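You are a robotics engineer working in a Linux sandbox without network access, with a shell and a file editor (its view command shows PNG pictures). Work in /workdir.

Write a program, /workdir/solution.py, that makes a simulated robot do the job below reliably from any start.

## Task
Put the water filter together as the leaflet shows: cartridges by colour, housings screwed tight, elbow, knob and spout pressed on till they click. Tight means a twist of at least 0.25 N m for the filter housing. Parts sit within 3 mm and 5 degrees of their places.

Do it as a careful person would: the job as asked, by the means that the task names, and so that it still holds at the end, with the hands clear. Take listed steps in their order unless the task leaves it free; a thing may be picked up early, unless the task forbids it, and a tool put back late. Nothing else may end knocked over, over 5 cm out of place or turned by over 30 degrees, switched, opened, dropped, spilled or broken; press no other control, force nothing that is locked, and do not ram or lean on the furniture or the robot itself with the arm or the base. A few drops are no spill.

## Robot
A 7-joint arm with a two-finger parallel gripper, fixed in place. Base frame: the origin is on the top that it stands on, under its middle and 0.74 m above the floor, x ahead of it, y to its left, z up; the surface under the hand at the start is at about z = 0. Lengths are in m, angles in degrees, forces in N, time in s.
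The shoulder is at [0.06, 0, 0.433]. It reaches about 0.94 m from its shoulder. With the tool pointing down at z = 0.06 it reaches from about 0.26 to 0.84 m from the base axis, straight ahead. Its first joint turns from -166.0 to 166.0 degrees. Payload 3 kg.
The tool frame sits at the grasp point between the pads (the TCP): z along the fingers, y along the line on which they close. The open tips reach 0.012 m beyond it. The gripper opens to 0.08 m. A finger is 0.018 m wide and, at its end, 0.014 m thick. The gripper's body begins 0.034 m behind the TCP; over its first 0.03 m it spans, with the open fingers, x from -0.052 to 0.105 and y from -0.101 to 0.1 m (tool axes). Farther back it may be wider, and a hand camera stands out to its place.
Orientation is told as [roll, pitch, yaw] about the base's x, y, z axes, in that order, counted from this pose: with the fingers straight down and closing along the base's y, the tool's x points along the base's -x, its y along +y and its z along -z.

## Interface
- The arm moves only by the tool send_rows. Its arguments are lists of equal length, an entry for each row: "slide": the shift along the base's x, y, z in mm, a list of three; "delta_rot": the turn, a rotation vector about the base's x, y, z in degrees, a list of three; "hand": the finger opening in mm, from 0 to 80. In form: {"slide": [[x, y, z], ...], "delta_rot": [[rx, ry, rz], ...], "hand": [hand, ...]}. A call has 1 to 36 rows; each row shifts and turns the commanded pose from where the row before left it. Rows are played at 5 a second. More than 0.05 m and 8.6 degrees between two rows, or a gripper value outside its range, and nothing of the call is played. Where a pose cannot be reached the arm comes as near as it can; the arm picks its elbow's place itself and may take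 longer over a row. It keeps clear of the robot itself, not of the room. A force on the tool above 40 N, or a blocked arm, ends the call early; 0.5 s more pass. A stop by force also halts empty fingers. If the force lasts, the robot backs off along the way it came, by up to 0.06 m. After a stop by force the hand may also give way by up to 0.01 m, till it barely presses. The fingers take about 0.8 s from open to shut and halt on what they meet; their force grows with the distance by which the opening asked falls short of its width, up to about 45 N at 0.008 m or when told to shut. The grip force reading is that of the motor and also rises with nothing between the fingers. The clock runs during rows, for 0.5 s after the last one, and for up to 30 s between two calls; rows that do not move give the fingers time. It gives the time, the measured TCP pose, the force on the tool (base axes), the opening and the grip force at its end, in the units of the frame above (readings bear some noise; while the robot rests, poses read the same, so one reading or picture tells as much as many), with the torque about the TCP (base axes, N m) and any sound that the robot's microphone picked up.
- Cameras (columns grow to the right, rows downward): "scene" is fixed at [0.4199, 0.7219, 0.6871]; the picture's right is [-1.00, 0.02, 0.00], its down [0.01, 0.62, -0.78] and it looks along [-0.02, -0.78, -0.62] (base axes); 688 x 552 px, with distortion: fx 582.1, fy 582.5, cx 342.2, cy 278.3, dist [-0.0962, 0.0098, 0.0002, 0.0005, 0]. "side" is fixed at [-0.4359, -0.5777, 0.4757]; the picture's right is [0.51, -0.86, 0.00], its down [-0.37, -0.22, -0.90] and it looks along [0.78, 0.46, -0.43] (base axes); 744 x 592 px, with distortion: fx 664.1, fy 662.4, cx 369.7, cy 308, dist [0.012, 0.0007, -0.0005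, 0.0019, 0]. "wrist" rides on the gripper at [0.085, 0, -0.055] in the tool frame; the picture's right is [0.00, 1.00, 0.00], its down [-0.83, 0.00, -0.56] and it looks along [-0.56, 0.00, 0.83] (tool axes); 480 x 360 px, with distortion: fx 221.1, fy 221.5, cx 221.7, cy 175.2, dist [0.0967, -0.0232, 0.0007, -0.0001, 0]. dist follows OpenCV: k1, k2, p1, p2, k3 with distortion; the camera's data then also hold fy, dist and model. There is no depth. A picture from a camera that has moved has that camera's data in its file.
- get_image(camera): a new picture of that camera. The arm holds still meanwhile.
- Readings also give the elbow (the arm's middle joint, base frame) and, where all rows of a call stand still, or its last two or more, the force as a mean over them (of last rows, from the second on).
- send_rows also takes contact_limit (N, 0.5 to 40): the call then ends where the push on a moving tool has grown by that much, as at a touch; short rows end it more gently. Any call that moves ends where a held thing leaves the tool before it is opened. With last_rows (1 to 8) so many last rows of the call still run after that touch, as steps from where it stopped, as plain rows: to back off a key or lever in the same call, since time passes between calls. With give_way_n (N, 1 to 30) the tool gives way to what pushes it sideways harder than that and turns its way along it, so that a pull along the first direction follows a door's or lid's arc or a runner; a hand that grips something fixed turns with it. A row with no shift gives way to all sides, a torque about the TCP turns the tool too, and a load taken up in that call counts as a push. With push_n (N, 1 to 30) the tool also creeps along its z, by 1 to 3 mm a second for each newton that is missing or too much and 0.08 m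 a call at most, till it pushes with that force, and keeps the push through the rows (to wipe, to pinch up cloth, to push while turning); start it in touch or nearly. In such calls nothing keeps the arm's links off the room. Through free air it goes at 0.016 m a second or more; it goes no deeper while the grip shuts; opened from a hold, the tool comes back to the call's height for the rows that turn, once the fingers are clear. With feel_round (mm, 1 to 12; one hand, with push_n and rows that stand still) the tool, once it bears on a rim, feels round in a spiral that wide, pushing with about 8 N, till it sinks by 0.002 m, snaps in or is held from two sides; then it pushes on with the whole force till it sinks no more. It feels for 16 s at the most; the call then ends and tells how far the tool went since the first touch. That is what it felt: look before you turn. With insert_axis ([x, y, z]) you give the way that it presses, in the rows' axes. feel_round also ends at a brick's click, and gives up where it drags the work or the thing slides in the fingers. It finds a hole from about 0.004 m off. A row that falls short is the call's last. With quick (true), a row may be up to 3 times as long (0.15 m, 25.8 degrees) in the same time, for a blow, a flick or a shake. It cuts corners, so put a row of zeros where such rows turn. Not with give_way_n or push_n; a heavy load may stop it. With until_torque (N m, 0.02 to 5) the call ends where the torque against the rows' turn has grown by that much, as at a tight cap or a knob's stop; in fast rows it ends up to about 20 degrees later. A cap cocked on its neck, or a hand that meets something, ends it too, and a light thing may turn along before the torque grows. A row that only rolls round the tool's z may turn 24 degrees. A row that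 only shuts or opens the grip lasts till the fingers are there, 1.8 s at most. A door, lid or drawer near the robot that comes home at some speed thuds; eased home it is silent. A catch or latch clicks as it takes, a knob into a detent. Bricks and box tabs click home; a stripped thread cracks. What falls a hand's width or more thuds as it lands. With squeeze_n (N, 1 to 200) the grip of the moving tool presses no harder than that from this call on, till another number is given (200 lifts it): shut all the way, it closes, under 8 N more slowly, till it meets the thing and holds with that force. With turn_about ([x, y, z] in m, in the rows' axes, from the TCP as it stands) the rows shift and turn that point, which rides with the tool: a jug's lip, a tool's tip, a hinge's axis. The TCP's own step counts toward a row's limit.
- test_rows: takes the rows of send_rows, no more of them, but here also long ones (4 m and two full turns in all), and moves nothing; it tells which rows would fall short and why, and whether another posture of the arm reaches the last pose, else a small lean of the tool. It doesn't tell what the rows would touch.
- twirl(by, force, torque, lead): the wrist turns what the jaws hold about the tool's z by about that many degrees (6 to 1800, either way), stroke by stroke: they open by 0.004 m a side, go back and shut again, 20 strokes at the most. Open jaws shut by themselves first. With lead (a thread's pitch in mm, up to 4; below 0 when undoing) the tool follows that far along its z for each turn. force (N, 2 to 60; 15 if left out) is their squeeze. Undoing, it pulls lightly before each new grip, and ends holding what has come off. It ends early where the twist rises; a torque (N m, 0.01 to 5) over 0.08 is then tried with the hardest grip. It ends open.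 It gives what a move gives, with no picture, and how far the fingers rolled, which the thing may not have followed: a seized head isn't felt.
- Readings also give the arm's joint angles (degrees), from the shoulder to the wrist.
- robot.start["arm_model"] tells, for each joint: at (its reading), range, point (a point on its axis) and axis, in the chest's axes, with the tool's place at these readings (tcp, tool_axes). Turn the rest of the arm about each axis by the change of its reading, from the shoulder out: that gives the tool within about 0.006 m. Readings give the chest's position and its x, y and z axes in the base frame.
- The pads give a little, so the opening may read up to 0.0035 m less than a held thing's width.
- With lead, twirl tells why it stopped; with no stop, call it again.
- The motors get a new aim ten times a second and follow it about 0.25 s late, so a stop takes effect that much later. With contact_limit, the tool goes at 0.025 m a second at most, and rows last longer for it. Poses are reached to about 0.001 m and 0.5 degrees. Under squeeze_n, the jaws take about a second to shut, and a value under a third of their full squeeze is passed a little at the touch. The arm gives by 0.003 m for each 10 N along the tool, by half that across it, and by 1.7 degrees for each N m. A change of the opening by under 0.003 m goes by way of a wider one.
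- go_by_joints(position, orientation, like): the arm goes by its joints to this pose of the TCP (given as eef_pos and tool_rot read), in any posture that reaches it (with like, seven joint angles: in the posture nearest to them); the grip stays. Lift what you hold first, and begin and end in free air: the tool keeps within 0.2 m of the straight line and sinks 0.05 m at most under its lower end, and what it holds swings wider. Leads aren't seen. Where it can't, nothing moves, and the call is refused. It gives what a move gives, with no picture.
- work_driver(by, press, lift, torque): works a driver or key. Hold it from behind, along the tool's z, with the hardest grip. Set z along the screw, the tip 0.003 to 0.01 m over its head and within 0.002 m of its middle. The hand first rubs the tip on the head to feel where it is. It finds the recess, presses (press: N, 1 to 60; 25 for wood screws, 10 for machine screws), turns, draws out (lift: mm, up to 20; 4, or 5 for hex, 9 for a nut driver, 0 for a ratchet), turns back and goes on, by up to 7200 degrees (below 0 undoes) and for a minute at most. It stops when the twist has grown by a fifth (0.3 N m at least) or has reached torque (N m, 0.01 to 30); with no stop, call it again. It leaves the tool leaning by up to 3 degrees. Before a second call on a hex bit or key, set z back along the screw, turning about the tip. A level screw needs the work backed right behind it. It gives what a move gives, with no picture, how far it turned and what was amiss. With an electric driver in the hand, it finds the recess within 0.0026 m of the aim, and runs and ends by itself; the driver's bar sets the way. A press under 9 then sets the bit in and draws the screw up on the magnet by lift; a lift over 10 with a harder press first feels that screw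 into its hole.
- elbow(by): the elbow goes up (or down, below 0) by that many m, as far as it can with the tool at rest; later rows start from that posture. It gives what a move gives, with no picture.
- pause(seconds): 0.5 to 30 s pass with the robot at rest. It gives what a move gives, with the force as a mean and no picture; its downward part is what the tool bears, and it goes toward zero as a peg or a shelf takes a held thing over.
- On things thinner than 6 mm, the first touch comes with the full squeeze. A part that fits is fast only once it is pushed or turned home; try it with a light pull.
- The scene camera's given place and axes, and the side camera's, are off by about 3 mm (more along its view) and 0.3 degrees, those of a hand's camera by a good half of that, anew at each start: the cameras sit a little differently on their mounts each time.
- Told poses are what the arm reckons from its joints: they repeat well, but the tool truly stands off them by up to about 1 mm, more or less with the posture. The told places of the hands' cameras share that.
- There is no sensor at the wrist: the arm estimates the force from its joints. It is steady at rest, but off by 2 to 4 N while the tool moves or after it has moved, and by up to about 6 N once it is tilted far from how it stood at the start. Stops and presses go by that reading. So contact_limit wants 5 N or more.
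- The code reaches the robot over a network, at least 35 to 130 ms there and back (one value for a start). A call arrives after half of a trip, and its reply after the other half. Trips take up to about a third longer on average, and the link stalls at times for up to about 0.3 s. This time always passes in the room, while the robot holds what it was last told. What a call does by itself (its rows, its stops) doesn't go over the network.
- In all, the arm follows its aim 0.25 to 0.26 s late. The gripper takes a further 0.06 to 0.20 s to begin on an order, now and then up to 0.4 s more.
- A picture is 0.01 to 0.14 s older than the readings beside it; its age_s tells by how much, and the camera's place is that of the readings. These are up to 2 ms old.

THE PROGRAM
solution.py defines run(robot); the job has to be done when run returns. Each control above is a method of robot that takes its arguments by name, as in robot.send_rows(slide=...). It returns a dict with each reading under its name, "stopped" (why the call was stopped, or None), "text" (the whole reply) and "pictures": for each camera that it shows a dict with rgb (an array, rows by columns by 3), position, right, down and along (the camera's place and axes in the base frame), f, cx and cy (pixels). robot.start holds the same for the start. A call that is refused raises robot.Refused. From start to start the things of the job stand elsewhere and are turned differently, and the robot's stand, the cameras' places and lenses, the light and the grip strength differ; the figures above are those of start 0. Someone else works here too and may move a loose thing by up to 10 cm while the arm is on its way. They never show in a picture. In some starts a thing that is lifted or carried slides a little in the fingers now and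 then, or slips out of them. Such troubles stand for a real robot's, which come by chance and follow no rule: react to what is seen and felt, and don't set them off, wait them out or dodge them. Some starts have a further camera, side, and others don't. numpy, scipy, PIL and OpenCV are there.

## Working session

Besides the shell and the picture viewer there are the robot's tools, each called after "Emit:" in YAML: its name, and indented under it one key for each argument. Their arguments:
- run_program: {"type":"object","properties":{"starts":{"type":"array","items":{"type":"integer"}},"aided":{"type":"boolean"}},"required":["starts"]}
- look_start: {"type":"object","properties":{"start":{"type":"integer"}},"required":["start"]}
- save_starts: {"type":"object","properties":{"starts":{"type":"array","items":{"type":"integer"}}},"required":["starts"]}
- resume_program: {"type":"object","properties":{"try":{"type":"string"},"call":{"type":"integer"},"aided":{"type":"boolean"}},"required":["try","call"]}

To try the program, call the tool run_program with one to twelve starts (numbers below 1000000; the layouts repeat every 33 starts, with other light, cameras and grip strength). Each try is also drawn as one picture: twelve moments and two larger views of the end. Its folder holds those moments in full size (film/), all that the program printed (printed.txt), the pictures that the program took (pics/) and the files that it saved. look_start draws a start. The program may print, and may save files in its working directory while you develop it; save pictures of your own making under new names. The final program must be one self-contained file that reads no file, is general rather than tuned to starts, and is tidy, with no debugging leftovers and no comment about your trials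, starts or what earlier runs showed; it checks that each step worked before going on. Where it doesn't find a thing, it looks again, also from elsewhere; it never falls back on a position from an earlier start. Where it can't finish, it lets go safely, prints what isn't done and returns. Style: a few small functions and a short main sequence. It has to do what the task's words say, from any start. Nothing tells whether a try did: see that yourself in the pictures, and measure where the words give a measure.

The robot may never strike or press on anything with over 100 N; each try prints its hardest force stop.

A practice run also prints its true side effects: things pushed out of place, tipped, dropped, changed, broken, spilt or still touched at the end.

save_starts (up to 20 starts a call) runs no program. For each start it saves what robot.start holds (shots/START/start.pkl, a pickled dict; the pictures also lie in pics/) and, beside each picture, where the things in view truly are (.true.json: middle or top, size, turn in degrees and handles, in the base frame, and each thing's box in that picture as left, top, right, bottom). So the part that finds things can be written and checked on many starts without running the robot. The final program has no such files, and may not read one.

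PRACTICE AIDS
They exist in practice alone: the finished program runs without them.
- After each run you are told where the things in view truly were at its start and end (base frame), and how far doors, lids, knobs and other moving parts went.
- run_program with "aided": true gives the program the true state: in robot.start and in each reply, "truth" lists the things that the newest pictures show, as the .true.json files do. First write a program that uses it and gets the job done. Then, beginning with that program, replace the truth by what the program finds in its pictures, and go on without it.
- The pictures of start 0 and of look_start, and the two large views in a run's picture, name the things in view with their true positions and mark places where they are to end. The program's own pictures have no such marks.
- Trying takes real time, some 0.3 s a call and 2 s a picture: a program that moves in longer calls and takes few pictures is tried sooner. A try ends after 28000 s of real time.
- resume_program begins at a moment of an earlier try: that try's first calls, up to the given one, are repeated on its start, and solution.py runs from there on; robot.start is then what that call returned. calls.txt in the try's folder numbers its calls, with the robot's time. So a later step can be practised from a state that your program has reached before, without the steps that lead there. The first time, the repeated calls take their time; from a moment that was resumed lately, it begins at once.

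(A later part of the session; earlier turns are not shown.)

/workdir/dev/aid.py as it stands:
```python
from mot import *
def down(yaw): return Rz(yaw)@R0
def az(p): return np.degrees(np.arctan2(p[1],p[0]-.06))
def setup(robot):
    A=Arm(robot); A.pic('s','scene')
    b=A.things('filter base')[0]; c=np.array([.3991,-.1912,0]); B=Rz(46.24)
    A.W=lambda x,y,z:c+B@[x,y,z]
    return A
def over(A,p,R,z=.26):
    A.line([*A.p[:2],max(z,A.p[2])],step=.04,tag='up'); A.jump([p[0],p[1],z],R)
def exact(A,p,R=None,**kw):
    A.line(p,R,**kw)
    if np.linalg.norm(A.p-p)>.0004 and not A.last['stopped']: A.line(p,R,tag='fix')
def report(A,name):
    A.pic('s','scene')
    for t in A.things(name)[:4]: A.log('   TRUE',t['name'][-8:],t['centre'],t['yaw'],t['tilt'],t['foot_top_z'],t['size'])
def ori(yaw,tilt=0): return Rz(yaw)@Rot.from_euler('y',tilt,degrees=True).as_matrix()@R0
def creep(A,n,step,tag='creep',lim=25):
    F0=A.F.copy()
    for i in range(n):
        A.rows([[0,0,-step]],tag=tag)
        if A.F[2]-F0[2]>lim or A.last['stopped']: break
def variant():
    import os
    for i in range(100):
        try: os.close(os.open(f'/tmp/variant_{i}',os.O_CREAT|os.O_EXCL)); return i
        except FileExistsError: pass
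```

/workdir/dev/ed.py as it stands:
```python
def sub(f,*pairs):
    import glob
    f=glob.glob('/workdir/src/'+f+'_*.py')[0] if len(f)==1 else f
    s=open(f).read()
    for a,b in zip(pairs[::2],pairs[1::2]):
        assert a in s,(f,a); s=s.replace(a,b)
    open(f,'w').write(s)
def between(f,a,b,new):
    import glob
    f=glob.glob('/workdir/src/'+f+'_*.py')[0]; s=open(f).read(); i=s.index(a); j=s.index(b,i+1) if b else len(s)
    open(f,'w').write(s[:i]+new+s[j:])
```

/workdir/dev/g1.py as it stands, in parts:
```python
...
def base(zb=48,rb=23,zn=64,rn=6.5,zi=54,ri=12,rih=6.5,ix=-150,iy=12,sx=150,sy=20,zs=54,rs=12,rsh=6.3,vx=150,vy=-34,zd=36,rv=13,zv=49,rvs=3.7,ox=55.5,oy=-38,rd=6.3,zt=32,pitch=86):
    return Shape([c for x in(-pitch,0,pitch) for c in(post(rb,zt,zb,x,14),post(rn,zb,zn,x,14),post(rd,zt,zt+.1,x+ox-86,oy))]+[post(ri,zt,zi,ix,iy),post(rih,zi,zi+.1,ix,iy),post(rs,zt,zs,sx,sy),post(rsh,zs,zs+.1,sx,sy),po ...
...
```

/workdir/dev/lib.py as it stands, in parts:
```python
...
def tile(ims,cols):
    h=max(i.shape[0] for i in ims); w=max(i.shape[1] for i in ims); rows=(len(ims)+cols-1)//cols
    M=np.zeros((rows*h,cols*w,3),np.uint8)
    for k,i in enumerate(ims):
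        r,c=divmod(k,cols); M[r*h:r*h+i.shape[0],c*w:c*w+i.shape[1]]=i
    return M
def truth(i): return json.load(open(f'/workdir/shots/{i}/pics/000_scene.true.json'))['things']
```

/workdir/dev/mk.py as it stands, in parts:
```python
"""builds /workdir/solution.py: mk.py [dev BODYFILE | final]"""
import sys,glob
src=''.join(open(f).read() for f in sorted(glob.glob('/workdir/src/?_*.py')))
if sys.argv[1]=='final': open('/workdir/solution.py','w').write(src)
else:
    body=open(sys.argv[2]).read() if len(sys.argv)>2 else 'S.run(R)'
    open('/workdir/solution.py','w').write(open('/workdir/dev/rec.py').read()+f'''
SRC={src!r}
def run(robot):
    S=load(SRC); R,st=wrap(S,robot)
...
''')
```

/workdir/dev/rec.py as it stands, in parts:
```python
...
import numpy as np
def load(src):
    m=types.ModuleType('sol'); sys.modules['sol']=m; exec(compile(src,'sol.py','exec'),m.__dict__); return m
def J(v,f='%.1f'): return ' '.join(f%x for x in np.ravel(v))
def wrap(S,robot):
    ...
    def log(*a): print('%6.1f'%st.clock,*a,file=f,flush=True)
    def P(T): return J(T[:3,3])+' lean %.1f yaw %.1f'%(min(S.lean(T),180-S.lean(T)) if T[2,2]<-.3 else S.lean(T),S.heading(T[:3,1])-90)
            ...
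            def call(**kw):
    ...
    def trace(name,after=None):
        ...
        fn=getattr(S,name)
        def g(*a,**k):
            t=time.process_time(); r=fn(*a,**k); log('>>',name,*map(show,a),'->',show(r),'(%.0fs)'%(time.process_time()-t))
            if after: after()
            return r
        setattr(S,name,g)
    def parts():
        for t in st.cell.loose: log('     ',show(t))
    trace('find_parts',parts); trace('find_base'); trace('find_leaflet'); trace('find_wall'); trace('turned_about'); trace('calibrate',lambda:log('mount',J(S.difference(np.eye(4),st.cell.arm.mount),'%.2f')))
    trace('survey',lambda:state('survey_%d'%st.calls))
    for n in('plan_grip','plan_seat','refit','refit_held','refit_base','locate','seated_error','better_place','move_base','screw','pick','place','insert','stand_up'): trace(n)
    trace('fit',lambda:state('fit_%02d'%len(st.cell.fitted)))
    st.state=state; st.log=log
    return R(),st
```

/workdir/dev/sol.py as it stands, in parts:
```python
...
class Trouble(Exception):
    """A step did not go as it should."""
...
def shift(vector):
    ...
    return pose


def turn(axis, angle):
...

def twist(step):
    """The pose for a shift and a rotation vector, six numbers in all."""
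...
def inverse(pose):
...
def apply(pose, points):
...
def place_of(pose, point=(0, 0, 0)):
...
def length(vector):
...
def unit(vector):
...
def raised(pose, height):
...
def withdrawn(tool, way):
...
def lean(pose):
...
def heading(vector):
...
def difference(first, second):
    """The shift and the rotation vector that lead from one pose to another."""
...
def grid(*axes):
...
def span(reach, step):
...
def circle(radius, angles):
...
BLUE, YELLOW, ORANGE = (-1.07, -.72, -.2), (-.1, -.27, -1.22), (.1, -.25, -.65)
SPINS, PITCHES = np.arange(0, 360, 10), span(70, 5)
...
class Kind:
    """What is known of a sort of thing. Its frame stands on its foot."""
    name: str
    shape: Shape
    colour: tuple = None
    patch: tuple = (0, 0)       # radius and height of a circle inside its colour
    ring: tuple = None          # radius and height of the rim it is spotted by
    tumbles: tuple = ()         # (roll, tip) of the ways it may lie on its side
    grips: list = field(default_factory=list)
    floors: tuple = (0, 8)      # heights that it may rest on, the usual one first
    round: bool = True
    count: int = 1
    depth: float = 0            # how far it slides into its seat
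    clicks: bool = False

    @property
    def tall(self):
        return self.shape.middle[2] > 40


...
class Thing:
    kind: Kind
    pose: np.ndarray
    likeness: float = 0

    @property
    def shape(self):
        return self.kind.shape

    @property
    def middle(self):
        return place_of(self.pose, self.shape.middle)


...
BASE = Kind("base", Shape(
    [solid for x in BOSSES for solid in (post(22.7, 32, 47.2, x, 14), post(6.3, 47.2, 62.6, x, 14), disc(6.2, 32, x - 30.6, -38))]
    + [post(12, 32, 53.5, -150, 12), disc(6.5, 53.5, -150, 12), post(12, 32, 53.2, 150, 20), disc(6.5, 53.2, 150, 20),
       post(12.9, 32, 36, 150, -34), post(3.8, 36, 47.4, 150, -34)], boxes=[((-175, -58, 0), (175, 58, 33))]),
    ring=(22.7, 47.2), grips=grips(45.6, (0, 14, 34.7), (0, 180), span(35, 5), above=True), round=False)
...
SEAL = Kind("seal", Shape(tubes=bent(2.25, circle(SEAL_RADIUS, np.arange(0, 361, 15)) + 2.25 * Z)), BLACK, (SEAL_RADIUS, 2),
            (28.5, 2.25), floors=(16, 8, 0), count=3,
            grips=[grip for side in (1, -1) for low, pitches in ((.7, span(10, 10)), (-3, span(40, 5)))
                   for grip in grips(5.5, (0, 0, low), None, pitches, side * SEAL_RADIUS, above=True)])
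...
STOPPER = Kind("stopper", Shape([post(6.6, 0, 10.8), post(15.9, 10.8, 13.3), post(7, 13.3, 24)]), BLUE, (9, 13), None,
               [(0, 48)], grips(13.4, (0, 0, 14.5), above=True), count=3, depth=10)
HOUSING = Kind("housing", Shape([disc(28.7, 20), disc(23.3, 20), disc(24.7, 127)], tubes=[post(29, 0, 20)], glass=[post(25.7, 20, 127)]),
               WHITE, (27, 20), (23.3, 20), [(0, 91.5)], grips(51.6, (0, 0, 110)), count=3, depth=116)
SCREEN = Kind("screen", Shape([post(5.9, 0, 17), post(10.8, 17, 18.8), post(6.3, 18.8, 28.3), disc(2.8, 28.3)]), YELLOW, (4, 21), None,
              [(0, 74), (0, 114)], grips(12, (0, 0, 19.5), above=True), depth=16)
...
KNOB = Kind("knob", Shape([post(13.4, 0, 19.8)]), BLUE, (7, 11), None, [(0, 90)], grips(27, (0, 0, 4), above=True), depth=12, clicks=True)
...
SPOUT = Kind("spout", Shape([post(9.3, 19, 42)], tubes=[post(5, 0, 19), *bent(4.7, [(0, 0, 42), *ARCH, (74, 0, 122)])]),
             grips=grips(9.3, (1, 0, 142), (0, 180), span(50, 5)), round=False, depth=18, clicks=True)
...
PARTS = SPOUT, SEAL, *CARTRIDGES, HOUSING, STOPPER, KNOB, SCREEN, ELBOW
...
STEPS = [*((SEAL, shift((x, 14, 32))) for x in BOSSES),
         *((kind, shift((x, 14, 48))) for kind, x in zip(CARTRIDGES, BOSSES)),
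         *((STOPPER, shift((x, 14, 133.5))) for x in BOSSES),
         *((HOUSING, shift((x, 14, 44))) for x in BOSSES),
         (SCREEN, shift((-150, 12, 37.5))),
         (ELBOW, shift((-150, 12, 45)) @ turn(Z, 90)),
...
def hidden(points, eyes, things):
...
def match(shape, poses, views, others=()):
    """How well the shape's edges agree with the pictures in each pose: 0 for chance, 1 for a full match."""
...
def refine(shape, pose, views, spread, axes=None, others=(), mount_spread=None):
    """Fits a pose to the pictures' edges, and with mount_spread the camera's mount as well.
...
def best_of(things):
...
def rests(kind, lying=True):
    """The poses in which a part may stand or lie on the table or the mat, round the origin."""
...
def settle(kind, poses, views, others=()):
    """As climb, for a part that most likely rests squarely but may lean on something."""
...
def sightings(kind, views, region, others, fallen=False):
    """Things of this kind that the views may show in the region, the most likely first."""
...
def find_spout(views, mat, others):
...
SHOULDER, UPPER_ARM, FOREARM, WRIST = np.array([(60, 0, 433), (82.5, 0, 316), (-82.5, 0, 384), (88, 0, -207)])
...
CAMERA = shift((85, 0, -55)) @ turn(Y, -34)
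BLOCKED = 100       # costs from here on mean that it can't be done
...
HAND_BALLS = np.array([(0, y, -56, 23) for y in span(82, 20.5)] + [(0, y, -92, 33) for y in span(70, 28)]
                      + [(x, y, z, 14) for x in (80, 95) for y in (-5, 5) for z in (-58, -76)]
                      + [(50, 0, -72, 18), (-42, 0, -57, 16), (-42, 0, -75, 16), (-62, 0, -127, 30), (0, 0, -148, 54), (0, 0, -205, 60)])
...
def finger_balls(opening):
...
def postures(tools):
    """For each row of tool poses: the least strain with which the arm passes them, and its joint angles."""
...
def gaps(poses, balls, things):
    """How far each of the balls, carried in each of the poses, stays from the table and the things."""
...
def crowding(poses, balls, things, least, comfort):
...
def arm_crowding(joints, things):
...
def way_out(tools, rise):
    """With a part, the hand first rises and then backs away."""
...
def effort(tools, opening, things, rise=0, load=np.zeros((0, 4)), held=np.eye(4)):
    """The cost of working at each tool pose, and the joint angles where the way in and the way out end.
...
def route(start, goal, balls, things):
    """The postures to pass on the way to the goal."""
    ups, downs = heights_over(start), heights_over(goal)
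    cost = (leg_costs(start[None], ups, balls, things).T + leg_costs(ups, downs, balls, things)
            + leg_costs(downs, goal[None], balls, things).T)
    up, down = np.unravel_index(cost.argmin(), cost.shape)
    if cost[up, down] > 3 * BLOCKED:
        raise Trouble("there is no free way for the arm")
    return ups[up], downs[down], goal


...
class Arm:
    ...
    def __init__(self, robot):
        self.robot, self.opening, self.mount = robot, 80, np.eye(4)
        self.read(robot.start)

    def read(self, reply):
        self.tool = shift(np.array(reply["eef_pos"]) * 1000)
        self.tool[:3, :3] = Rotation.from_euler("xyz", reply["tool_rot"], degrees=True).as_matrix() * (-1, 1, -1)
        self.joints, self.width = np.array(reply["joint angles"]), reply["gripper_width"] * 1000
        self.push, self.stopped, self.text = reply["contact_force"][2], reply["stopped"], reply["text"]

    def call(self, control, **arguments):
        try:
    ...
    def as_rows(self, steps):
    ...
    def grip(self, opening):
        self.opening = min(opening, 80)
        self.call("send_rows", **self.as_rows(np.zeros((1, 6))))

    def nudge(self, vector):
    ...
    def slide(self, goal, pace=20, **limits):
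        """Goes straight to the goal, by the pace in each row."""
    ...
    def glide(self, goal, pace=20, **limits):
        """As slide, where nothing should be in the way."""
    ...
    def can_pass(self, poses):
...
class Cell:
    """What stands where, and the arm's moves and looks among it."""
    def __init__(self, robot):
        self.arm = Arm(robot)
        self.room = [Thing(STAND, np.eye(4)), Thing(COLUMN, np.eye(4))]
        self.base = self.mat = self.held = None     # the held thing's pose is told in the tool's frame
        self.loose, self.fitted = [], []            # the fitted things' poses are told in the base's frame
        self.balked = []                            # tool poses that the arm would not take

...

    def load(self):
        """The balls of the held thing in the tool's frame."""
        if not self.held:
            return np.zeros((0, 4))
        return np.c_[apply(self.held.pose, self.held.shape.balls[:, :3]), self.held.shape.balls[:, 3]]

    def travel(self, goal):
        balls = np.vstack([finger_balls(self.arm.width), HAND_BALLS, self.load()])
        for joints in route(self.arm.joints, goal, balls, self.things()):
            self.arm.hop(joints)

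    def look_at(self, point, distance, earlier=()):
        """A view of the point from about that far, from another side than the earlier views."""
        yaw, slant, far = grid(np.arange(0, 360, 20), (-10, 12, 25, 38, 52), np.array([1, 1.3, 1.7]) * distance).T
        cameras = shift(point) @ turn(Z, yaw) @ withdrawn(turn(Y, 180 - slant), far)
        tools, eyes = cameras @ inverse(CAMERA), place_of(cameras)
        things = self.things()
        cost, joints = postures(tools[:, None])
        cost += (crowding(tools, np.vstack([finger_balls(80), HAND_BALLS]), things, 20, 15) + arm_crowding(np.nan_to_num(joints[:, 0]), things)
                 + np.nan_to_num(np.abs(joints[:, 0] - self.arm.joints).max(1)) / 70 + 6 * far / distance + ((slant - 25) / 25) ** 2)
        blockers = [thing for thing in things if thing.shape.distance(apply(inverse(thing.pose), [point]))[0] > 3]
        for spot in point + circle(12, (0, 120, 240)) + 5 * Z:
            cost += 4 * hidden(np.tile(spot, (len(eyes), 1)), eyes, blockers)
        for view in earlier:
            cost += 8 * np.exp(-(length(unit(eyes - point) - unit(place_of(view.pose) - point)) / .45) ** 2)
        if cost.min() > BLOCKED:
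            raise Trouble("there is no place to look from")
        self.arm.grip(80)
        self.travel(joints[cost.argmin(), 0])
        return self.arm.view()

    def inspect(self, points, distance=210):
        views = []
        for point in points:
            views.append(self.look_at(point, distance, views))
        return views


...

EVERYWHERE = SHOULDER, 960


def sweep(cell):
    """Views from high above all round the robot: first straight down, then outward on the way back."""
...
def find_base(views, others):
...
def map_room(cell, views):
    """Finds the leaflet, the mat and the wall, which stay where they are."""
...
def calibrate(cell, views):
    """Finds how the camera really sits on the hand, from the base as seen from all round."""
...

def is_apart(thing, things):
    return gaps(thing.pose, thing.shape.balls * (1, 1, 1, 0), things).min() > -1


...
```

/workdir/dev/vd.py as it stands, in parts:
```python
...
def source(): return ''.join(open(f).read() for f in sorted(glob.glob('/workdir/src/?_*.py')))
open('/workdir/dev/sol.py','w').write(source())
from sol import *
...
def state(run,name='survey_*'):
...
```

```bash
cd /workdir; cat dev/aid2.py | cut -c1-240 | head -120; grep -h -i 'twirl\|twist' runs/013_start1/log.txt runs/013_start34/log.txt | cut -c1-420 | head -6; sed -n 16p runs/012_start1/log.txt
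```

```text
from aid import *
import kin2
def best(p,R):
    Q,m,br,bk=kin2.postures(p,R)
    if not len(Q): return None
    c=np.abs(Q[:,2])/30+np.maximum(0,12-m)/2+np.abs(Q[:,4])/100
    return Q[c.argmin()]
def hop(A,p,R,q=None):
    q=best(p,R) if q is None else q; q0=A.q.copy()
    n=int(np.ceil(np.abs(q-q0)[:6].max()/50+1e-3))
    for k in range(1,n+1):
        qq=q0+(q-q0)*k/n; pp,RR=kin2.links(qq)[-1]
        try: A.jump(pp,RR,qq); A.log('    want',np.round(qq),'got',np.round(A.q))
        except A.r.Refused as e: A.log('REFUSED',np.round(qq),str(e)[:200])
def over(A,p,R,z=.28):
    A.line([*A.p[:2],max(z,A.p[2])],step=.04,tag='up'); hop(A,[p[0],p[1],z],R)
def test(A,slides,turns=None):
    r=A.r.test_rows(slide=[[float(x*1000) for x in s] for s in slides],delta_rot=[list(map(float,t)) for t in turns] if turns else [[0,0,0]]*len(slides),hand=[A.hand]*len(slides))
    A.log('TEST',np.round(slides,3).tolist(),turns,r['text'][:420].replace('\n','|'))
twirl 0.5 83.6 p 390.8 -180.9 147.3 r 0.0 0.3 30.1 F 0.6 0.1 0.5 Tz -0.09 w 66.6 0.2 fingers rolled: 16.0 strokes: 2 stopped: the twist at the wrist rose to the torque asked for
twirl 0.7 89.8 p 390.3 -181.2 147.7 r 0.0 0.1 0.3 F -0.8 0.2 -0.1 Tz -0.05 w 65.8 0.0 fingers rolled: 30.0 strokes: 1
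twirl 1 96.5 p 391.8 -182.6 148.0 r -0.1 0.2 -30.0 F -0.3 0.0 -0.4 Tz 0.05 w 65.8 0.0 fingers rolled: 30.0 strokes: 1
twirl 1.5 102.2 p 391.3 -184.9 148.5 r 0.0 -0.1 -59.9 F 0.3 0.5 -0.5 Tz 0.1 w 66.0 0.1 fingers rolled: 30.0 strokes: 1
twirl 2.5 108.0 p 389.5 -186.1 149.3 r -0.1 -0.2 -89.6 F -0.6 0.4 0.8 Tz 0.1 w 65.4 0.1 fingers rolled: 30.0 strokes: 1
INS screen 21.6 p 286.9 -291.4 68.8 r -0.1 -27.9 46.3 F -0.4 -0.1 1.5 Tz 0.08 w 0.0 20.7 stopped in row 25: F changed by as much as was asked; the commanded pose now lies on the row's line, as far along as the tool got
```

```bash
cd /workdir; ls runs/*/solution.py | while read f; do grep -l 'def press_seal\|def seal\|twirl' $f; done; sed -n '/^def seal/,/^def [a-z]*(/p' runs/011_start1/solution.py | cut -c1-260 | head -40; grep -h -i 'twirl' runs/0{08,09,10,11,13}_start*/log.txt | cut -c1-260 | head -12; grep -h -A12 'def snap\|def click' runs/01[23]_start1/solution.py | cut -c1-200 | head -30
```

```text
runs/009_start1/solution.py
runs/013_start1/solution.py
runs/013_start100/solution.py
runs/013_start133/solution.py
runs/013_start34/solution.py
runs/013_start67/solution.py
twirl 237.0 p 389.0 -181.8 153.4 r -0.7 -0.1 -44.6 F 0.8 -0.7 0.1 Tz -0.03 w 65.3 0.0 fingers rolled: 360.0 strokes: 4
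twirl 266.1 p 389.1 -181.7 151.2 r -0.6 0.1 -45.3 F 0.0 -0.4 -1.1 Tz -0.17 w 65.1 0.0 fingers rolled: 360.0 strokes: 4
twirl 295.5 p 389.8 -182.2 149.0 r 0.0 0.0 -45.1 F 0.3 0.1 -0.5 Tz 0.1 w 65.0 0.0 fingers rolled: 360.0 strokes: 4
twirl 307.1 p 389.5 -182.0 149.0 r -0.1 0.1 -46.2 F 1.2 -0.4 -1.4 Tz -0.22 w 65.0 0.0 fingers rolled: 1.0 strokes: 2 stopped: the twist at the wrist rose to the torque asked for
twirl 94.4 p 389.2 -181.3 147.0 r 0.3 -0.2 -85.9 F 0.7 0.2 -0.2 Tz 0.05 w 66.3 0.1 fingers rolled: 1072.0 strokes: 8 stopped: the twist at the wrist rose to the torque asked for
twirl 0.5 106.3 p 389.2 -180.9 146.9 r -0.1 -0.4 -90.0 F 0.1 0.4 1.0 Tz -0.07 w 65.7 0.0 fingers rolled: 1.0 strokes: 2 stopped: the twist at the wrist rose to the torque asked for
twirl 0.7 119.3 p 389.4 -181.1 147.4 r -0.2 -0.4 -105.7 F 0.2 0.9 0.7 Tz -0.15 w 66.0 0.1 fingers rolled: 16.0 strokes: 2 stopped: the twist at the wrist rose to the torque asked for
twirl 1 133.3 p 386.5 -181.9 147.9 r -0.1 -0.3 -139.4 F 0.7 0.3 1.0 Tz 0.04 w 65.7 0.0 fingers rolled: 30.0 strokes: 2
twirl 1.5 138.9 p 386.1 -181.3 148.1 r -0.1 -0.3 -169.2 F 0.7 0.6 -0.6 Tz -0.17 w 66.7 0.0 fingers rolled: 30.0 strokes: 1
twirl 2.5 151.0 p 384.9 -184.1 148.8 r -0.2 0.0 -144.2 F 1.1 0.5 0.2 Tz -0.04 w 65.7 0.1 fingers rolled: 30.0 strokes: 1
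twirl 0.5 83.6 p 390.8 -180.9 147.3 r 0.0 0.3 30.1 F 0.6 0.1 0.5 Tz -0.09 w 66.6 0.2 fingers rolled: 16.0 strokes: 2 stopped: the twist at the wrist rose to the torque asked for
twirl 0.7 89.8 p 390.3 -181.2 147.7 r 0.0 0.1 0.3 F -0.8 0.2 -0.1 Tz -0.05 w 65.8 0.0 fingers rolled: 30.0 strokes: 1
```

```bash
cd /workdir; sed -n '/^def run/,$p' runs/013_start1/solution.py | cut -c1-260 | head -40; grep -n -i -B1 -A14 'def .*seal' runs/0{08,09,10}_start1/solution.py -h | cut -c1-220 | head -50;  grep -h -i 'press\|seal' runs/0{08,09,10}_start1/log.txt | cut -c1-160 | head -20
```

```text
def run(robot):
    A=setup(robot)
    try:
        v=variant(); A.log('variant',v)
        if v==0: probes(A); views(A); screen(A,0); elbow(A)
        if v==1: screen(A,2); base(A,.07,0)
        if v==2: screen(A,3); base(A,.1,35)
        if v==3: housing(A,20)
        if v==4: housing(A,0)
    except Exception: A.log(traceback.format_exc()); print('crash')
press 59.1 p 329.4 -242.5 62.4 r 0.0 -0.1 -44.0 F -0.6 -0.3 -0.1 Tz -0.13 w 48.4 0.1
press 60.8 p 329.1 -243.9 59.2 r 0.0 -0.1 -44.0 F -1.2 -0.2 0.1 Tz 0.01 w 48.4 0.0
press 62.5 p 329.7 -244.0 55.5 r -0.2 0.4 -44.0 F -0.2 -0.7 0.2 Tz 0.02 w 48.4 0.0
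press 64.1 p 329.1 -243.3 53.5 r 0.0 -0.1 -44.0 F -0.4 -0.6 0.2 Tz -0.02 w 48.4 0.2
press 65.8 p 329.9 -243.8 49.8 r 0.0 -0.1 -44.0 F -0.3 -0.5 0.5 Tz 0.03 w 48.4 0.1
   TRUE ing seal [0.037, -0.222, 0.018] -138.0 0 [0.016, 0.021] [0.057, 0.057, 0.004]
   TRUE ing seal [0.39, -0.182, 0.034] -44.0 0 [0.032, 0.037] [0.057, 0.057, 0.004]
   TRUE ing seal [0.33, -0.244, 0.034] -40.0 0 [0.032, 0.037] [0.057, 0.057, 0.004]
   TRUE ing seal [0.037, -0.222, 0.018] -138.0 0 [0.016, 0.021] [0.057, 0.057, 0.004]
   TRUE ing seal [0.39, -0.182, 0.034] -44.0 0 [0.032, 0.037] [0.057, 0.057, 0.004]
   TRUE ing seal [0.33, -0.244, 0.034] -40.0 0 [0.032, 0.037] [0.057, 0.057, 0.004]
```

```bash
cd /workdir/dev; cat > /tmp/e1.py <<'E'
import sys; sys.path.insert(0,'/workdir/dev')
from ed import *
between('h','def is_apart',None,'''def refit_base(cell, views):
    others = cell.things(cell.base)
    pose = refine(BASE.shape, cell.base.pose, views, (1.5, 1.5, 0, 0, 0, .4), others=others)
    if match(BASE.shape, pose[None], views, others)[0] < .2:
        raise Trouble("the base is not where it was")
    cell.base.pose = pose


def is_apart(cell, thing):
    things = [other for other in cell.things(cell.mat) if place_of(thing.pose)[2] < 25 or other in cell.loose]
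    return gaps(thing.pose, thing.shape.balls * (1, 1, 1, 0), things).min() > -1


def scrutinise(cell, thing):
    """What two close looks show at the thing's place, and those looks."""
    views = cell.inspect([thing.middle] * 2)
    kind, others = thing.kind, cell.things(thing)
    if place_of(thing.pose)[2] > 25:
        refit_base(cell, views)
        return settle(kind, raised(thing.pose, span(20, .5)), views, others), views
    if kind is SPOUT:
        return find_spout(views, cell.mat, others), views
    site = shift(place_of(thing.pose, kind.patch[1] * Z) * (1, 1, 0))
    kinds = (STOPPER, KNOB) if kind.colour == BLUE else (kind,)
    return best_of(settle(kind, site @ rests(kind), views, others) for kind in kinds), views


def find_parts(cell, views, earlier, fallen):
    """Adds the missing parts to the loose ones, after a close look at all that are small or doubtful."""
    for kind in filter(cell.misses, PARTS):
        guesses = ([find_spout(views, cell.mat, cell.things())] if kind is SPOUT
                   else sightings(kind, views, EVERYWHERE, cell.things(), fallen))
        guesses += [Thing(kind, thing.pose, LIKELY) for thing in earlier if thing.kind is kind]
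        for thing in sorted(guesses, key=lambda thing: -thing.likeness):
            if cell.misses(kind) and thing.likeness > .25 and is_apart(cell, thing):
                if thing.likeness < (.5 if kind.tall else .65) or kind.colour == BLUE:
                    thing = scrutinise(cell, thing)[0]
                if thing.likeness >= LIKELY and cell.misses(thing.kind) and is_apart(cell, thing):
                    cell.loose.append(thing)


def search(cell, offset):
    """Closer views all over the table."""
    spots = [SHOULDER * (1, 1, 0) + circle(radius, bearing + offset) for radius, step in ((250, 60), (650, 30)) for bearing in span(120, step)]
    return [cell.look_at(spot, 300) for spot in spots if gaps(shift(spot + 20 * Z), np.zeros((1, 4)), cell.room)[0] > 10]


def survey(cell):
    """Finds the base and every part that is not yet on it."""
    first = not cell.mat
    views = sweep(cell)
    earlier, cell.loose = cell.loose, []
    cell.base = find_base(views, cell.room)
    if first:
        map_room(cell, views)
        views = calibrate(cell, views)
    find_parts(cell, views, earlier, not first)
    for offset in (0, 15):
        if any(map(cell.misses, PARTS)):
            views += search(cell, offset)
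            find_parts(cell, views, earlier, True)
''')
sub('h','EVERYWHERE = SHOULDER, 960','EVERYWHERE = SHOULDER, 960\nLIKELY = .36        # the least likeness of a part seen from close by')
between('g','    def load','    def load','') if 0 else None
sub('g','''    def load(self):''','''    def misses(self, kind):
        return sum(thing.kind is kind for thing in (*self.fitted, *self.loose, self.held) if thing) < kind.count

    def load(self):''',
'''    def travel(self, goal):
        balls = np.vstack([finger_balls(self.arm.width), HAND_BALLS, self.load()])
        for joints in route(self.arm.joints, goal, balls, self.things()):''','''    def hand(self):
        return np.vstack([finger_balls(self.arm.width), HAND_BALLS, self.load()])

    def travel(self, goal):
        for joints in route(self.arm.joints, goal, self.hand(), self.things()):''')
between('g','    def look_at','    def inspect','''    def look_at(self, point, distance, earlier=()):
        """A view of the point from about that far, from another side than the earlier views."""
        if not self.held:
            self.arm.grip(80)
        yaw, slant, far = grid(np.arange(0, 360, 20), (-10, 12, 25, 38, 52), np.array([1, 1.3, 1.7, 2.2]) * distance).T
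        cameras = shift(point) @ turn(Z, yaw) @ withdrawn(turn(Y, 180 - slant), far)
        tools, eyes = cameras @ inverse(CAMERA), place_of(cameras)
        things, unknown = self.things(), 180 * any(kind.tall and self.misses(kind) for kind in PARTS)
        cost, joints = postures(tools[:, None])
        joints = np.nan_to_num(joints[:, 0])
        cost += (crowding(tools, self.hand(), things, 20, 15) + crowding(raised(tools, -unknown), self.hand(), [], 10, 5)
                 + arm_crowding(joints, things) + np.abs(joints - self.arm.joints).max(1) / 70 + 6 * far / distance + ((slant - 30) / 20) ** 2)
        blockers = [thing for thing in things if thing.shape.distance(apply(inverse(thing.pose), [point]))[0] > 3]
        for spot in point + circle(12, (0, 120, 240)) + 5 * Z:
            cost += 4 * hidden(np.tile(spot, (len(eyes), 1)), eyes, blockers)
        for view in earlier:
            cost += 8 * np.exp(-(length(unit(eyes - point) - unit(place_of(view.pose) - point)) / .45) ** 2)
        if cost.min() > BLOCKED:
            raise Trouble("there is no place to look from")
        self.travel(joints[cost.argmin()])
        return self.arm.view()

''')
sub('e','''    return ups[up], downs[down], goal''','''    return [ups[up]] * bool(up) + [downs[down]] * bool(down) + [goal]''')
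sub('f','''self.robot, self.opening, self.mount = robot, 80, np.eye(4)''','''self.robot, self.opening, self.mount, self.clicks = robot, 80, np.eye(4), 0''',
'''reply["stopped"], reply["text"]
''','''reply["stopped"], reply["text"]
        self.clicks += "snap" in self.text
''','''        self.opening = min(opening, 80)
        self.call("send_rows", **self.as_rows(np.zeros((1, 6))))
''','''        if opening != self.opening:
            self.opening = opening
            self.nudge((0, 0, 0))
''')
sub('b','''    clicks: bool = False
''','''    drop: float = 0             # how far above its seat it is let go
    slack: float = 8            # how much wider the fingers open to let go
    clicks: bool = False
''','floors=(16, 8, 0), count=3,','floors=(16, 8, 0), count=3, drop=19.5, slack=4.5,',
'''    likeness: float = 0
''','''    likeness: float = 0
''')
open('/workdir/src/i_handling.py','w').write('''

# ---------------------------------------------------------------- handling

HEADROOM = 12
FEELING = [((0, 0, 0), 7), ((0, 0, 0), 12), *((offset, 10) for radius in (2, 3.5) for offset in circle(radius, range(0, 360, 60)))]


def cheapest(cell, tools, opening, things, *carrying):
    """The cost, the index and the end postures of the easiest of the tool poses."""
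    cost, ends = effort(tools, opening, things, *carrying)
    for balked in cell.balked:
        cost += 20 * (np.abs((tools - balked) * (1, 1, 1, .01)).max((1, 2)) < .3)
    return cost.min(), cost.argmin(), ends[cost.argmin()]


def go_near(cell, tool, joints, path):
    """Takes the posture from which the work at the tool pose begins, and makes sure that the arm can follow the path."""
    cell.travel(joints)
    if not cell.arm.can_pass(path):
        cell.balked.append(tool)
        raise Trouble("the arm can't reach in this way")


def reach_in(cell, tool):
    cell.arm.glide(withdrawn(tool, 22))
    cell.balked.append(tool)
    cell.arm.glide(tool, 4, contact_limit=10)
    cell.balked.pop()


def lift_of(thing):
    """How far a thing has to rise to come free."""
    return HEADROOM + thing.kind.depth * (place_of(thing.pose)[2] > 25 or thing.kind in (SCREEN, SPOUT))


def plan_grip(cell, thing, goal):
    """The grip that best suits both the thing's place and its goal: width, pose on the thing and posture to begin from."""
    kind, things, plans = thing.kind, cell.things(thing), []
    for width, poses in kind.grips:
        carrying = kind.shape.balls, inverse(poses)
        cost, k, ends = cheapest(cell, thing.pose @ poses, width + 11, things, lift_of(thing), *carrying)
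        if cost < BLOCKED:
            cost += cheapest(cell, goal @ poses, width + kind.slack, things, kind.depth + HEADROOM, *carrying)[0]
            plans.append((cost, width, poses[k], ends[0]))
    cost, *plan = min(plans, key=lambda plan: plan[0], default=[BLOCKED])
    if cost >= BLOCKED:
        raise Trouble(f"there is no way to grip the {kind.name}")
    return plan


def pick(cell, thing, goal, views):
    """Takes up a thing, which the views show, in a grip that can bring it to the goal."""
    arm, others = cell.arm, cell.things(thing)
    width, grip, joints = plan_grip(cell, thing, goal)
    arm.grip(width + 11)
    tool = thing.pose @ grip
    go_near(cell, tool, joints, [tool, *way_out(tool, lift_of(thing))])
    view = arm.view()
    thing.pose = refine(thing.shape, thing.pose, [*views, view], (1.5, 1.5, .3, .5, .5, 2), others=others)
    if match(thing.shape, thing.pose[None], [view], others)[0] < .2:
        raise Trouble(f"the {thing.kind.name} is not where it was")
    reach_in(cell, thing.pose @ grip)
    arm.grip(0)
    if abs(arm.width - width) > 2.5:
        arm.grip(width + 11)
        raise Trouble(f"the grip missed the {thing.kind.name}")
    cell.take(thing)
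    for pose in way_out(arm.tool, lift_of(thing))[1::2]:
        arm.glide(pose)


def refit_held(cell, view):
    """Finds how the held thing sits between the fingers, where it may have slid down or swung."""
    shape, others = cell.held.shape, cell.things()
    axes = shift(place_of(view.tool)) @ turn(Z, heading(view.tool[:3, 1]) - 90)
    slips = grid([0], [0], np.arange(-14, 5), [0], span(20, 2), [0])
    poses = axes @ twist(slips) @ inverse(axes) @ view.tool @ cell.held.pose
    pose = poses[np.argmax(match(shape, poses, [view], others) - length(slips) / 100)]
    cell.held.pose = inverse(view.tool) @ refine(shape, pose, [view], (.6, .6, 1.5, 1, 2, 2), axes, others)


def carry(cell, goal):
    """Brings the held thing near the goal; gives the goal, turned about its axis as suits the arm."""
    kind, rise = cell.held.kind, cell.held.kind.depth + HEADROOM
    goals = goal @ turn(Z, SPINS if kind.round else [0])
    tools = goals @ inverse(cell.held.pose)
    cost, k, ends = cheapest(cell, tools, cell.arm.width + kind.slack, cell.things(), rise, kind.shape.balls, cell.held.pose)
    if cost >= BLOCKED:
        raise Trouble(f"the {kind.name} can't be set down in this grip")
    go_near(cell, tools[k], ends[1], [raised(tools[k], rise), tools[k], withdrawn(tools[k], 85)])
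    return goals[k]


def height_over(arm, tool):
    return (arm.tool - tool)[2, 3]


def lower(arm, tool):
    """Slides the held thing down to where it bears, feeling round for the hole where it lands on a rim."""
    for offset, limit in FEELING:
        aim = shift(offset) @ tool
        arm.glide(raised(aim, height_over(arm, tool)))
        if height_over(arm, tool) > 35:
            arm.slide(raised(aim, 25), 5, contact_limit=limit)
        if not arm.stopped:
            arm.slide(raised(aim, -1), 2, contact_limit=limit)
        if height_over(arm, tool) < 4:
            return
        arm.nudge(3 * Z)
    raise Trouble("the part does not go in")


def press(arm, tool, clicks, idle):
    """Pushes the held part down till it has clicked once more, and eases off again."""
    while arm.clicks == clicks and arm.push - idle < 28 and height_over(arm, tool) > -6:
        arm.nudge(-1.2 * Z)
    arm.nudge(max(arm.push - idle - 3, 0) / 3.3 * Z)
    if arm.clicks == clicks:
        raise Trouble("the part does not click")


def let_go(cell):
    arm = cell.arm
    arm.grip(arm.width + cell.held.kind.slack)
    thing = cell.leave()
    arm.glide(withdrawn(arm.tool, 85))
    return thing


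def set_down(cell, goal):
    tool = carry(cell, goal) @ inverse(cell.held.pose)
    cell.arm.glide(raised(tool, cell.held.kind.depth + HEADROOM))
    lower(cell.arm, tool)
    return let_go(cell)


def set_in(cell, seat):
    """Brings the held part to its seat on the base, steering by the pictures, and leaves it there."""
    arm, kind = cell.arm, cell.held.kind
    seat = inverse(cell.base.pose) @ carry(cell, raised(cell.base.pose @ seat, kind.drop))
    for _ in range(2):
        view = arm.view()
        refit_base(cell, [view])
        refit_held(cell, view)
        tool = cell.base.pose @ seat @ inverse(cell.held.pose)
        arm.glide(raised(tool, kind.depth + HEADROOM))
    clicks, idle = arm.clicks, arm.push
    lower(arm, tool)
    if kind.clicks:
        press(arm, tool, clicks, idle)
    return let_go(cell)


def work_over(cell, spot, opening):
    """Brings the open hand straight down to a spot on the base."""
    cell.arm.grip(opening)
    poses = shift(spot) @ turn(Z, SPINS) @ turn(Y, 180)
    cost, k, ends = cheapest(cell, cell.base.pose @ poses, opening, cell.things())
    if cost >= BLOCKED:
        raise Trouble("there is no room to work over the base")
    tool = cell.base.pose @ poses[k]
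    go_near(cell, tool, ends[0], [tool])
    refit_base(cell, [cell.arm.view()])
    reach_in(cell, cell.base.pose @ poses[k])
''')
sub('g','''    def load(self):''','''    def take(self, thing):
        self.held, self.origin = Thing(thing.kind, inverse(self.arm.tool) @ thing.pose), thing.pose
        if thing is self.base:
            self.base = None
        else:
            self.loose.remove(thing)

    def leave(self):
        thing, self.held = Thing(self.held.kind, self.arm.tool @ self.held.pose), None
        if thing.kind is BASE:
            self.base = thing
        else:
            self.loose.append(thing)
        return thing

    def load(self):''','''        self.balked = []  ''','''        self.origin = None                          # where the held thing was taken from
        self.balked = []  ''')
open('/workdir/src/j_job.py','w').write('''

# ----------------------------------------------------------------- the job

def make_room(cell):
    pass


def locate(cell, thing):
    found, views = scrutinise(cell, thing)
    if found.likeness < LIKELY or found.kind is not thing.kind:
        raise Trouble(f"the {thing.kind.name} is not where it was")
    thing.pose = found.pose
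    return views


def is_seated(cell, thing, seat):
    off = inverse(cell.base.pose @ seat) @ thing.pose
    return length(place_of(off)) < 2.8 and lean(off) < 4.5 and (thing.kind.round or abs(heading(off[:3, 0])) < 4)


def press_seal(cell, seat):
    """The open fingers go down on both sides of the boss and take the seal along."""
    work_over(cell, place_of(seat) + 18 * Z, 49)
    cell.balked.append(cell.arm.tool)
    cell.arm.glide(withdrawn(cell.arm.tool, 85))


def fit(cell, kind, seat):
    """Puts a part of this kind on its seat and sees that it sits there."""
    def distance(thing):
        return length(place_of(thing.pose) - place_of(cell.base.pose @ seat))

    things = [thing for thing in cell.loose if thing.kind is kind]
    if not things:
        raise Trouble(f"no {kind.name} was found")
    thing = min(things, key=lambda thing: (distance(thing) > 30, length(thing.middle - SHOULDER)))
    views = locate(cell, thing)
    if kind.clicks or not is_seated(cell, thing, seat):
        pick(cell, thing, raised(cell.base.pose @ seat, kind.drop), views)
        thing = set_in(cell, seat)
        locate(cell, thing)
    for _ in range(2):
        if kind is SEAL and not is_seated(cell, thing, seat):
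            cell.loose.remove(thing)
            press_seal(cell, seat)
            cell.loose.append(thing)
            locate(cell, thing)
    if not is_seated(cell, thing, seat):
        raise Trouble(f"the {kind.name} does not sit right")
    cell.loose.remove(thing)
    cell.fitted.append(Thing(kind, seat))


def tighten(cell, kind, seat):
    """Screws a housing down till it resists, and sees that it has gone all the way."""
    arm = cell.arm
    housing = next(thing for thing in cell.fitted if thing.kind is kind and length(place_of(thing.pose - seat)[:2]) < 1)
    work_over(cell, place_of(housing.pose, 107 * Z), 63)
    arm.call("twirl", by=1500, force=30, torque=.45, lead=2.7)
    tight = "rose to the torque" in arm.text
    arm.opening = arm.width
    arm.glide(withdrawn(arm.tool, 85))
    views = cell.inspect([place_of(cell.base.pose @ seat, 40 * Z)] * 2)
    refit_base(cell, views)
    poses = raised(seat, span(10, .5))
    housing.pose = poses[match(kind.shape, cell.base.pose @ poses, views, [cell.base]).argmax()]
    if not tight or place_of(housing.pose)[2] > 39:
        raise Trouble("the housing is not tight")


def back_off(cell):
    """Brings the hand out into the open; what it still holds goes back to where it was taken from."""
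    arm = cell.arm
    if cell.held and arm.width < 2:
        cell.held = None
    if cell.held:
        arm.slide(raised(arm.tool, cell.held.kind.depth + HEADROOM), 5, contact_limit=12)
        set_down(cell, cell.origin)
    elif place_of(arm.tool)[2] < 250:
        arm.slide(withdrawn(arm.tool, 85))


def achieve(cell, step, *arguments):
    """Does a step; after a failure it surveys the table anew and tries again."""
    for attempt in range(TRIES):
        try:
            if attempt:
                back_off(cell)
            if attempt or not cell.mat:
                survey(cell)
            return step(cell, *arguments)
        except Trouble as trouble:
            print(f"Attempt {attempt + 1}: {trouble}.")
    raise Trouble("too many attempts have failed")


TRIES = 2


def run(robot):
    cell = Cell(robot)
    try:
        achieve(cell, make_room)
        for kind, seat in STEPS:
            achieve(cell, fit, kind, seat)
            if kind is HOUSING:
                achieve(cell, tighten, kind, seat)
        print("The filter is put together.")
    except Trouble as trouble:
        print(f"Stopped, as {trouble}. Not fitted:", ", ".join(kind.name for kind, _ in STEPS[len(cell.fitted):]))
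''')
sub('/workdir/dev/rec.py',"'screw','pick','place','insert','stand_up'","'tighten','pick','set_in','scrutinise','is_seated','lower','press_seal','set_down','back_off'",
"trace('fit',lambda:state('fit_%02d'%len(st.cell.fitted)))","trace('fit',lambda:(state('fit_%02d'%len(st.cell.fitted)),log('   TRUE',*[t['name'][-9:]+' '+J(np.array(t['centre'])*1000,'%.0f') for t in st.truth or () if np.hypot(*(np.array(t['centre'])*1000-st.cell.base.pose[:3,3])[:2])<170])))",
"trace('find_parts',parts)","trace('refit_held',lambda:log('   held',J(S.difference(np.eye(4),st.cell.held.pose)[:3]),'lean',P(st.cell.arm.tool@st.cell.held.pose))); trace('refit_base',lambda:log('   base',P(st.cell.base.pose))); trace('find_parts',parts)",
"'refit_held','refit_base','locate',","")
E
python3 /tmp/e1.py; python3 -c "
from vd import *
from lib import truth
for st in range(33):
    b=[t for t in truth(st) if 'base' in t['name']][0]; T=shift(np.array(b['centre'])*(1000,1000,0))@turn(Z,b['yaw'])
    print(st,length(apply(T,[(x,14,0) for x in (-150,-86,0,86,150)])-SHOULDER*(1,1,0)).round().astype(int),end='; ')
"
```

```text
0 [176 223 297 376 436]; 1 [367 363 376 408 440]; 2 [383 339 292 266 264]; 3 [437 381 311 251 218]; 4 [567 528 485 454 441]; 5 [529 469 391 317 266]; 6 [520 480 435 404 391]; 7 [403 353 295 254 239]; 8 [393 348 298 267 260]; 9 [347 294 233 191 182]; 10 [389 344 294 264 258]; 11 [408 358 300 257 241]; 12 [390 346 300 273 270]; 13 [537 485 421 366 334]; 14 [418 379 339 318 317]; 15 [390 343 291 258 250]; 16 [282 309 360 423 475]; 17 [453 408 357 322 309]; 18 [461 408 342 287 258]; 19 [386 340 289 258 252]; 20 [200 190 208 256 303]; 21 [362 310 248 205 193]; 22 [245 237 254 295 337]; 23 [360 307 242 196 181]; 24 [313 357 424 496 553]; 25 [608 548 470 394 340]; 26 [609 557 492 433 397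]; 27 [323 276 227 204 209]; 28 [641 580 500 421 365]; 29 [602 543 466 392 341]; 30 [357 316 275 258 263]; 31 [500 440 362 288 239]; 32 [377 342 308 297 305]; 
```

```bash
cd /workdir; python3 dev/mk.py dev; python3 -c "
import ast;ast.parse(open('solution.py').read())"; cd dev; cat > t3.py <<'E'
from vd import *
import time
c=state('016_start29')
c.loose=[t for t in c.loose if t.likeness>.42]
for kind,seat in STEPS:
    T=[t for t in c.loose if t.kind is kind]
    if not T: c.fitted.append(Thing(kind,seat)); continue
    t0=time.time(); t=min(T,key=lambda t:length(t.middle-SHOULDER))
    try: w,g,j=plan_grip(c,t,raised(c.base.pose@seat,kind.drop)); print(kind.name,w,'lean %.0f'%(180-lean(t.pose@g)),j.round(),'%.0fs'%(time.time()-t0))
    except Trouble as e: print(e)
    c.loose.remove(t); c.fitted.append(Thing(kind,seat))
E
OMP_NUM_THREADS=1 python3 t3.py
```

```text
seal 5.5 lean 40 [ 16.  25.  17. 155.  15.  39.  11.] 2s
seal 5.5 lean 10 [ 59.  15. -11. 167.  39.  10. -19.] 3s
seal 5.5 lean 10 [  58.   22.  -18.  163.   23.   -8. -127.] 3s
white cartridge 39.5 lean 0 [ 75.  25.   2. 130.  -2.  25. -49.] 2s
black cartridge 39.5 lean 0 [  63.   53.    2.   77.   -2.   50. -145.] 1s
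orange cartridge 39.5 lean 5 [ 82.  26.   5. 130.   3.  21. -43.] 1s
stopper 13.4 lean 35 [  2.  36.  -2. 121.  10.  58.   5.] 1s
stopper 13.4 lean 15 [ -11.   32.   17.  130.   13.   24. -121.] 1s
stopper 13.4 lean 5 [ 42.  34.  -1. 123.   5.  28.  17.] 1s
housing 51.6 lean 0 [ 86.  37.   1. 101.  -1.  42. -43.] 1s
screen 12 lean 45 [ 79.  24. -28. 160. -53.  34.  -7.] 2s
knob 27 lean 15 [-31.  21.  11. 156.   9.  17.  17.] 2s
spout 9.3 lean 8 [ -24.  -20.   26.  171.   33.   31. -115.] 1s
```

Emit:
run_program:
  starts: [1,26]
  aided: true

```text
start 1: the program ran to its end; ended at 2419 s after 1238 calls; force stops 0; side effects: none; picture: runs/017_start1/film.png
truly, at the start (base frame, m): filter base middle [0.4, -0.191, 0.032], turned 46.0 degrees; housing seal middle [0.037, -0.222, 0.018], turned -138.0 degrees; white sediment cartridge middle [0.608, -0.033, 0.048], turned 156.0 degrees; cartridge stopper middle [0.247, -0.393, 0.012], turned -5.0 degrees; housing seal middle [0.097, -0.289, 0.018], turned -138.0 degrees; black carbon cartridge middle [0.633, 0.058, 0.048], turned -162.0 degrees; cartridge stopper middle [0.246, -0.573, 0.012], turned 1.0 degrees; housing seal middle [0.156, -0.357, 0.018], turned -138.0 degrees; orange ceramic cartridge middle [0.376, 0.097, 0.048], turned -55.0 degrees; cartridge stopper middle [0.017, -0.558, 0.012], turned -143.0 degrees; inlet screen middle [0.27, -0.12, 0.014], turned -92.0 degrees; filter housing middle [0.429, 0.255, 0.065], turned -166.0 degrees; filter housing middle [0.528, 0.112, 0.065], turned -107.0 degrees; filter housing middle [0.711, 0.015, 0.065], turned 128.0 degrees; inlet elbow middle [-0.044, -0.472, 0.018], turned 50.0 degrees; swan neck spout middle [0.099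, -0.428, 0.102], turned 131.0 degrees
truly, at the end (base frame, m): filter base middle [0.398, -0.19, 0.032], turned 46.0 degrees; housing seal middle [0.329, -0.241, 0.034], turned -116.0 degrees; white sediment cartridge middle [0.329, -0.242, 0.096], turned -142.0 degrees; cartridge stopper middle [0.329, -0.241, 0.146], turned 19.0 degrees; housing seal middle [0.388, -0.18, 0.034], turned -115.0 degrees; black carbon cartridge middle [0.388, -0.179, 0.096], turned -83.0 degrees; cartridge stopper middle [0.448, -0.118, 0.146], turned 57.0 degrees; housing seal middle [0.447, -0.118, 0.034], turned 135.0 degrees; orange ceramic cartridge middle [0.448, -0.118, 0.096], turned -58.0 degrees; cartridge stopper middle [0.388, -0.18, 0.146], turned -120.0 degrees; inlet screen middle [0.286, -0.289, 0.052], turned 119.0 degrees; filter housing middle [0.328, -0.242, 0.101], turned 90.0 degrees; filter housing middle [0.388, -0.18, 0.101], turned -144.0 degrees; filter housing middle [0.448, -0.118, 0.101], turned -18.0 degrees; inlet elbow middle [0.279, -0.283, 0.063], turned 47.0 degrees; swan neck spout middle [0.108, -0.444, 0.017], turned -49.0 degrees
Attempt 1: there is no way to grip the seal.
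Attempt 1: the grip missed the stopper.
Attempt 1: the housing is not where it was.
Attempt 1: the housing is not tight.
Attempt 1: the part does not click.
Attempt 2: no spout was found.
Stopped, as too many attempts have failed. Not fitted: spout

start 26: the program ran to its end; ended at 693 s after 297 calls; force stops 0; side effects: filter seal2 is still touched; picture: runs/017_start26/film.png
truly, at the start (base frame, m): filter base middle [0.339, 0.393, 0.032], turned -83.0 degrees; housing seal middle [0.225, 0.148, 0.018], turned -90.0 degrees; white sediment cartridge middle [0.335, 0.648, 0.048], turned 88.0 degrees; cartridge stopper middle [0.193, 0.318, 0.012], turned 175.0 degrees; housing seal middle [0.315, 0.148, 0.018], turned -90.0 degrees; black carbon cartridge middle [0.522, 0.657, 0.048], turned -2.0 degrees; cartridge stopper middle [0.492, 0.075, 0.012], turned 159.0 degrees; housing seal middle [0.405, 0.148, 0.018], turned -90.0 degrees; orange ceramic cartridge middle [0.155, 0.556, 0.048], turned 95.0 degrees; cartridge stopper middle [0.462, 0.248, 0.012], turned 166.0 degrees; inlet screen middle [0.464, -0.082, 0.014], turned -93.0 degrees; filter housing middle [0.204, 0.714, 0.065], turned 94.0 degrees; filter housing middle [0.282, 0.758, 0.065], turned -88.0 degrees; filter housing middle [0.44, 0.76, 0.065], turned -61.0 degrees; inlet elbow middle [0.244, -0.057, 0.018], turned -57.0 degrees; swan neck spout middle [0.42, 0.058, 0.102], turned 180.0 degrees
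truly, at the end (base frame, m): filter base middle [0.339, 0.394, 0.032], turned -83.0 degrees; housing seal middle [0.342, 0.481, 0.034], turned -41.0 degrees; white sediment cartridge middle [0.335, 0.648, 0.048], turned 88.0 degrees; cartridge stopper middle [0.193, 0.318, 0.012], turned 175.0 degrees; housing seal middle [0.359, 0.402, 0.046], turned -32.0 degrees; black carbon cartridge middle [0.522, 0.657, 0.048], turned -2.0 degrees; cartridge stopper middle [0.492, 0.075, 0.012], turned 159.0 degrees; housing seal middle [0.362, 0.398, 0.051], turned 179.0 degrees; orange ceramic cartridge middle [0.155, 0.556, 0.048], turned 95.0 degrees; cartridge stopper middle [0.462, 0.248, 0.012], turned 166.0 degrees; inlet screen middle [0.464, -0.082, 0.014], turned -93.0 degrees; filter housing middle [0.204, 0.714, 0.065], turned 94.0 degrees; filter housing middle [0.282, 0.758, 0.065], turned -88.0 degrees; filter housing middle [0.44, 0.76, 0.065], turned -61.0 degrees; inlet elbow middle [0.244, -0.057, 0.018], turned -57.0 degrees; swan neck spout middle [0.42, 0.058, 0.102], turned 180.0 degrees
Attempt 1: the hand fell short: stopped in row 5: the force on the tool changed by as much as was asked; the commanded pose now lies on the row's line, as far along as the tool got.
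Attempt 2: the hand fell short: stopped in row 6: the force on the tool changed by as much as was asked; the commanded pose now lies on the row's line, as far along as the tool got.
Stopped, as too many attempts have failed. Not fitted: seal, seal, white cartridge, black cartridge, orange cartridge, stopper, stopper, stopper, housing, housing, housing, screen, elbow, knob, spout
```

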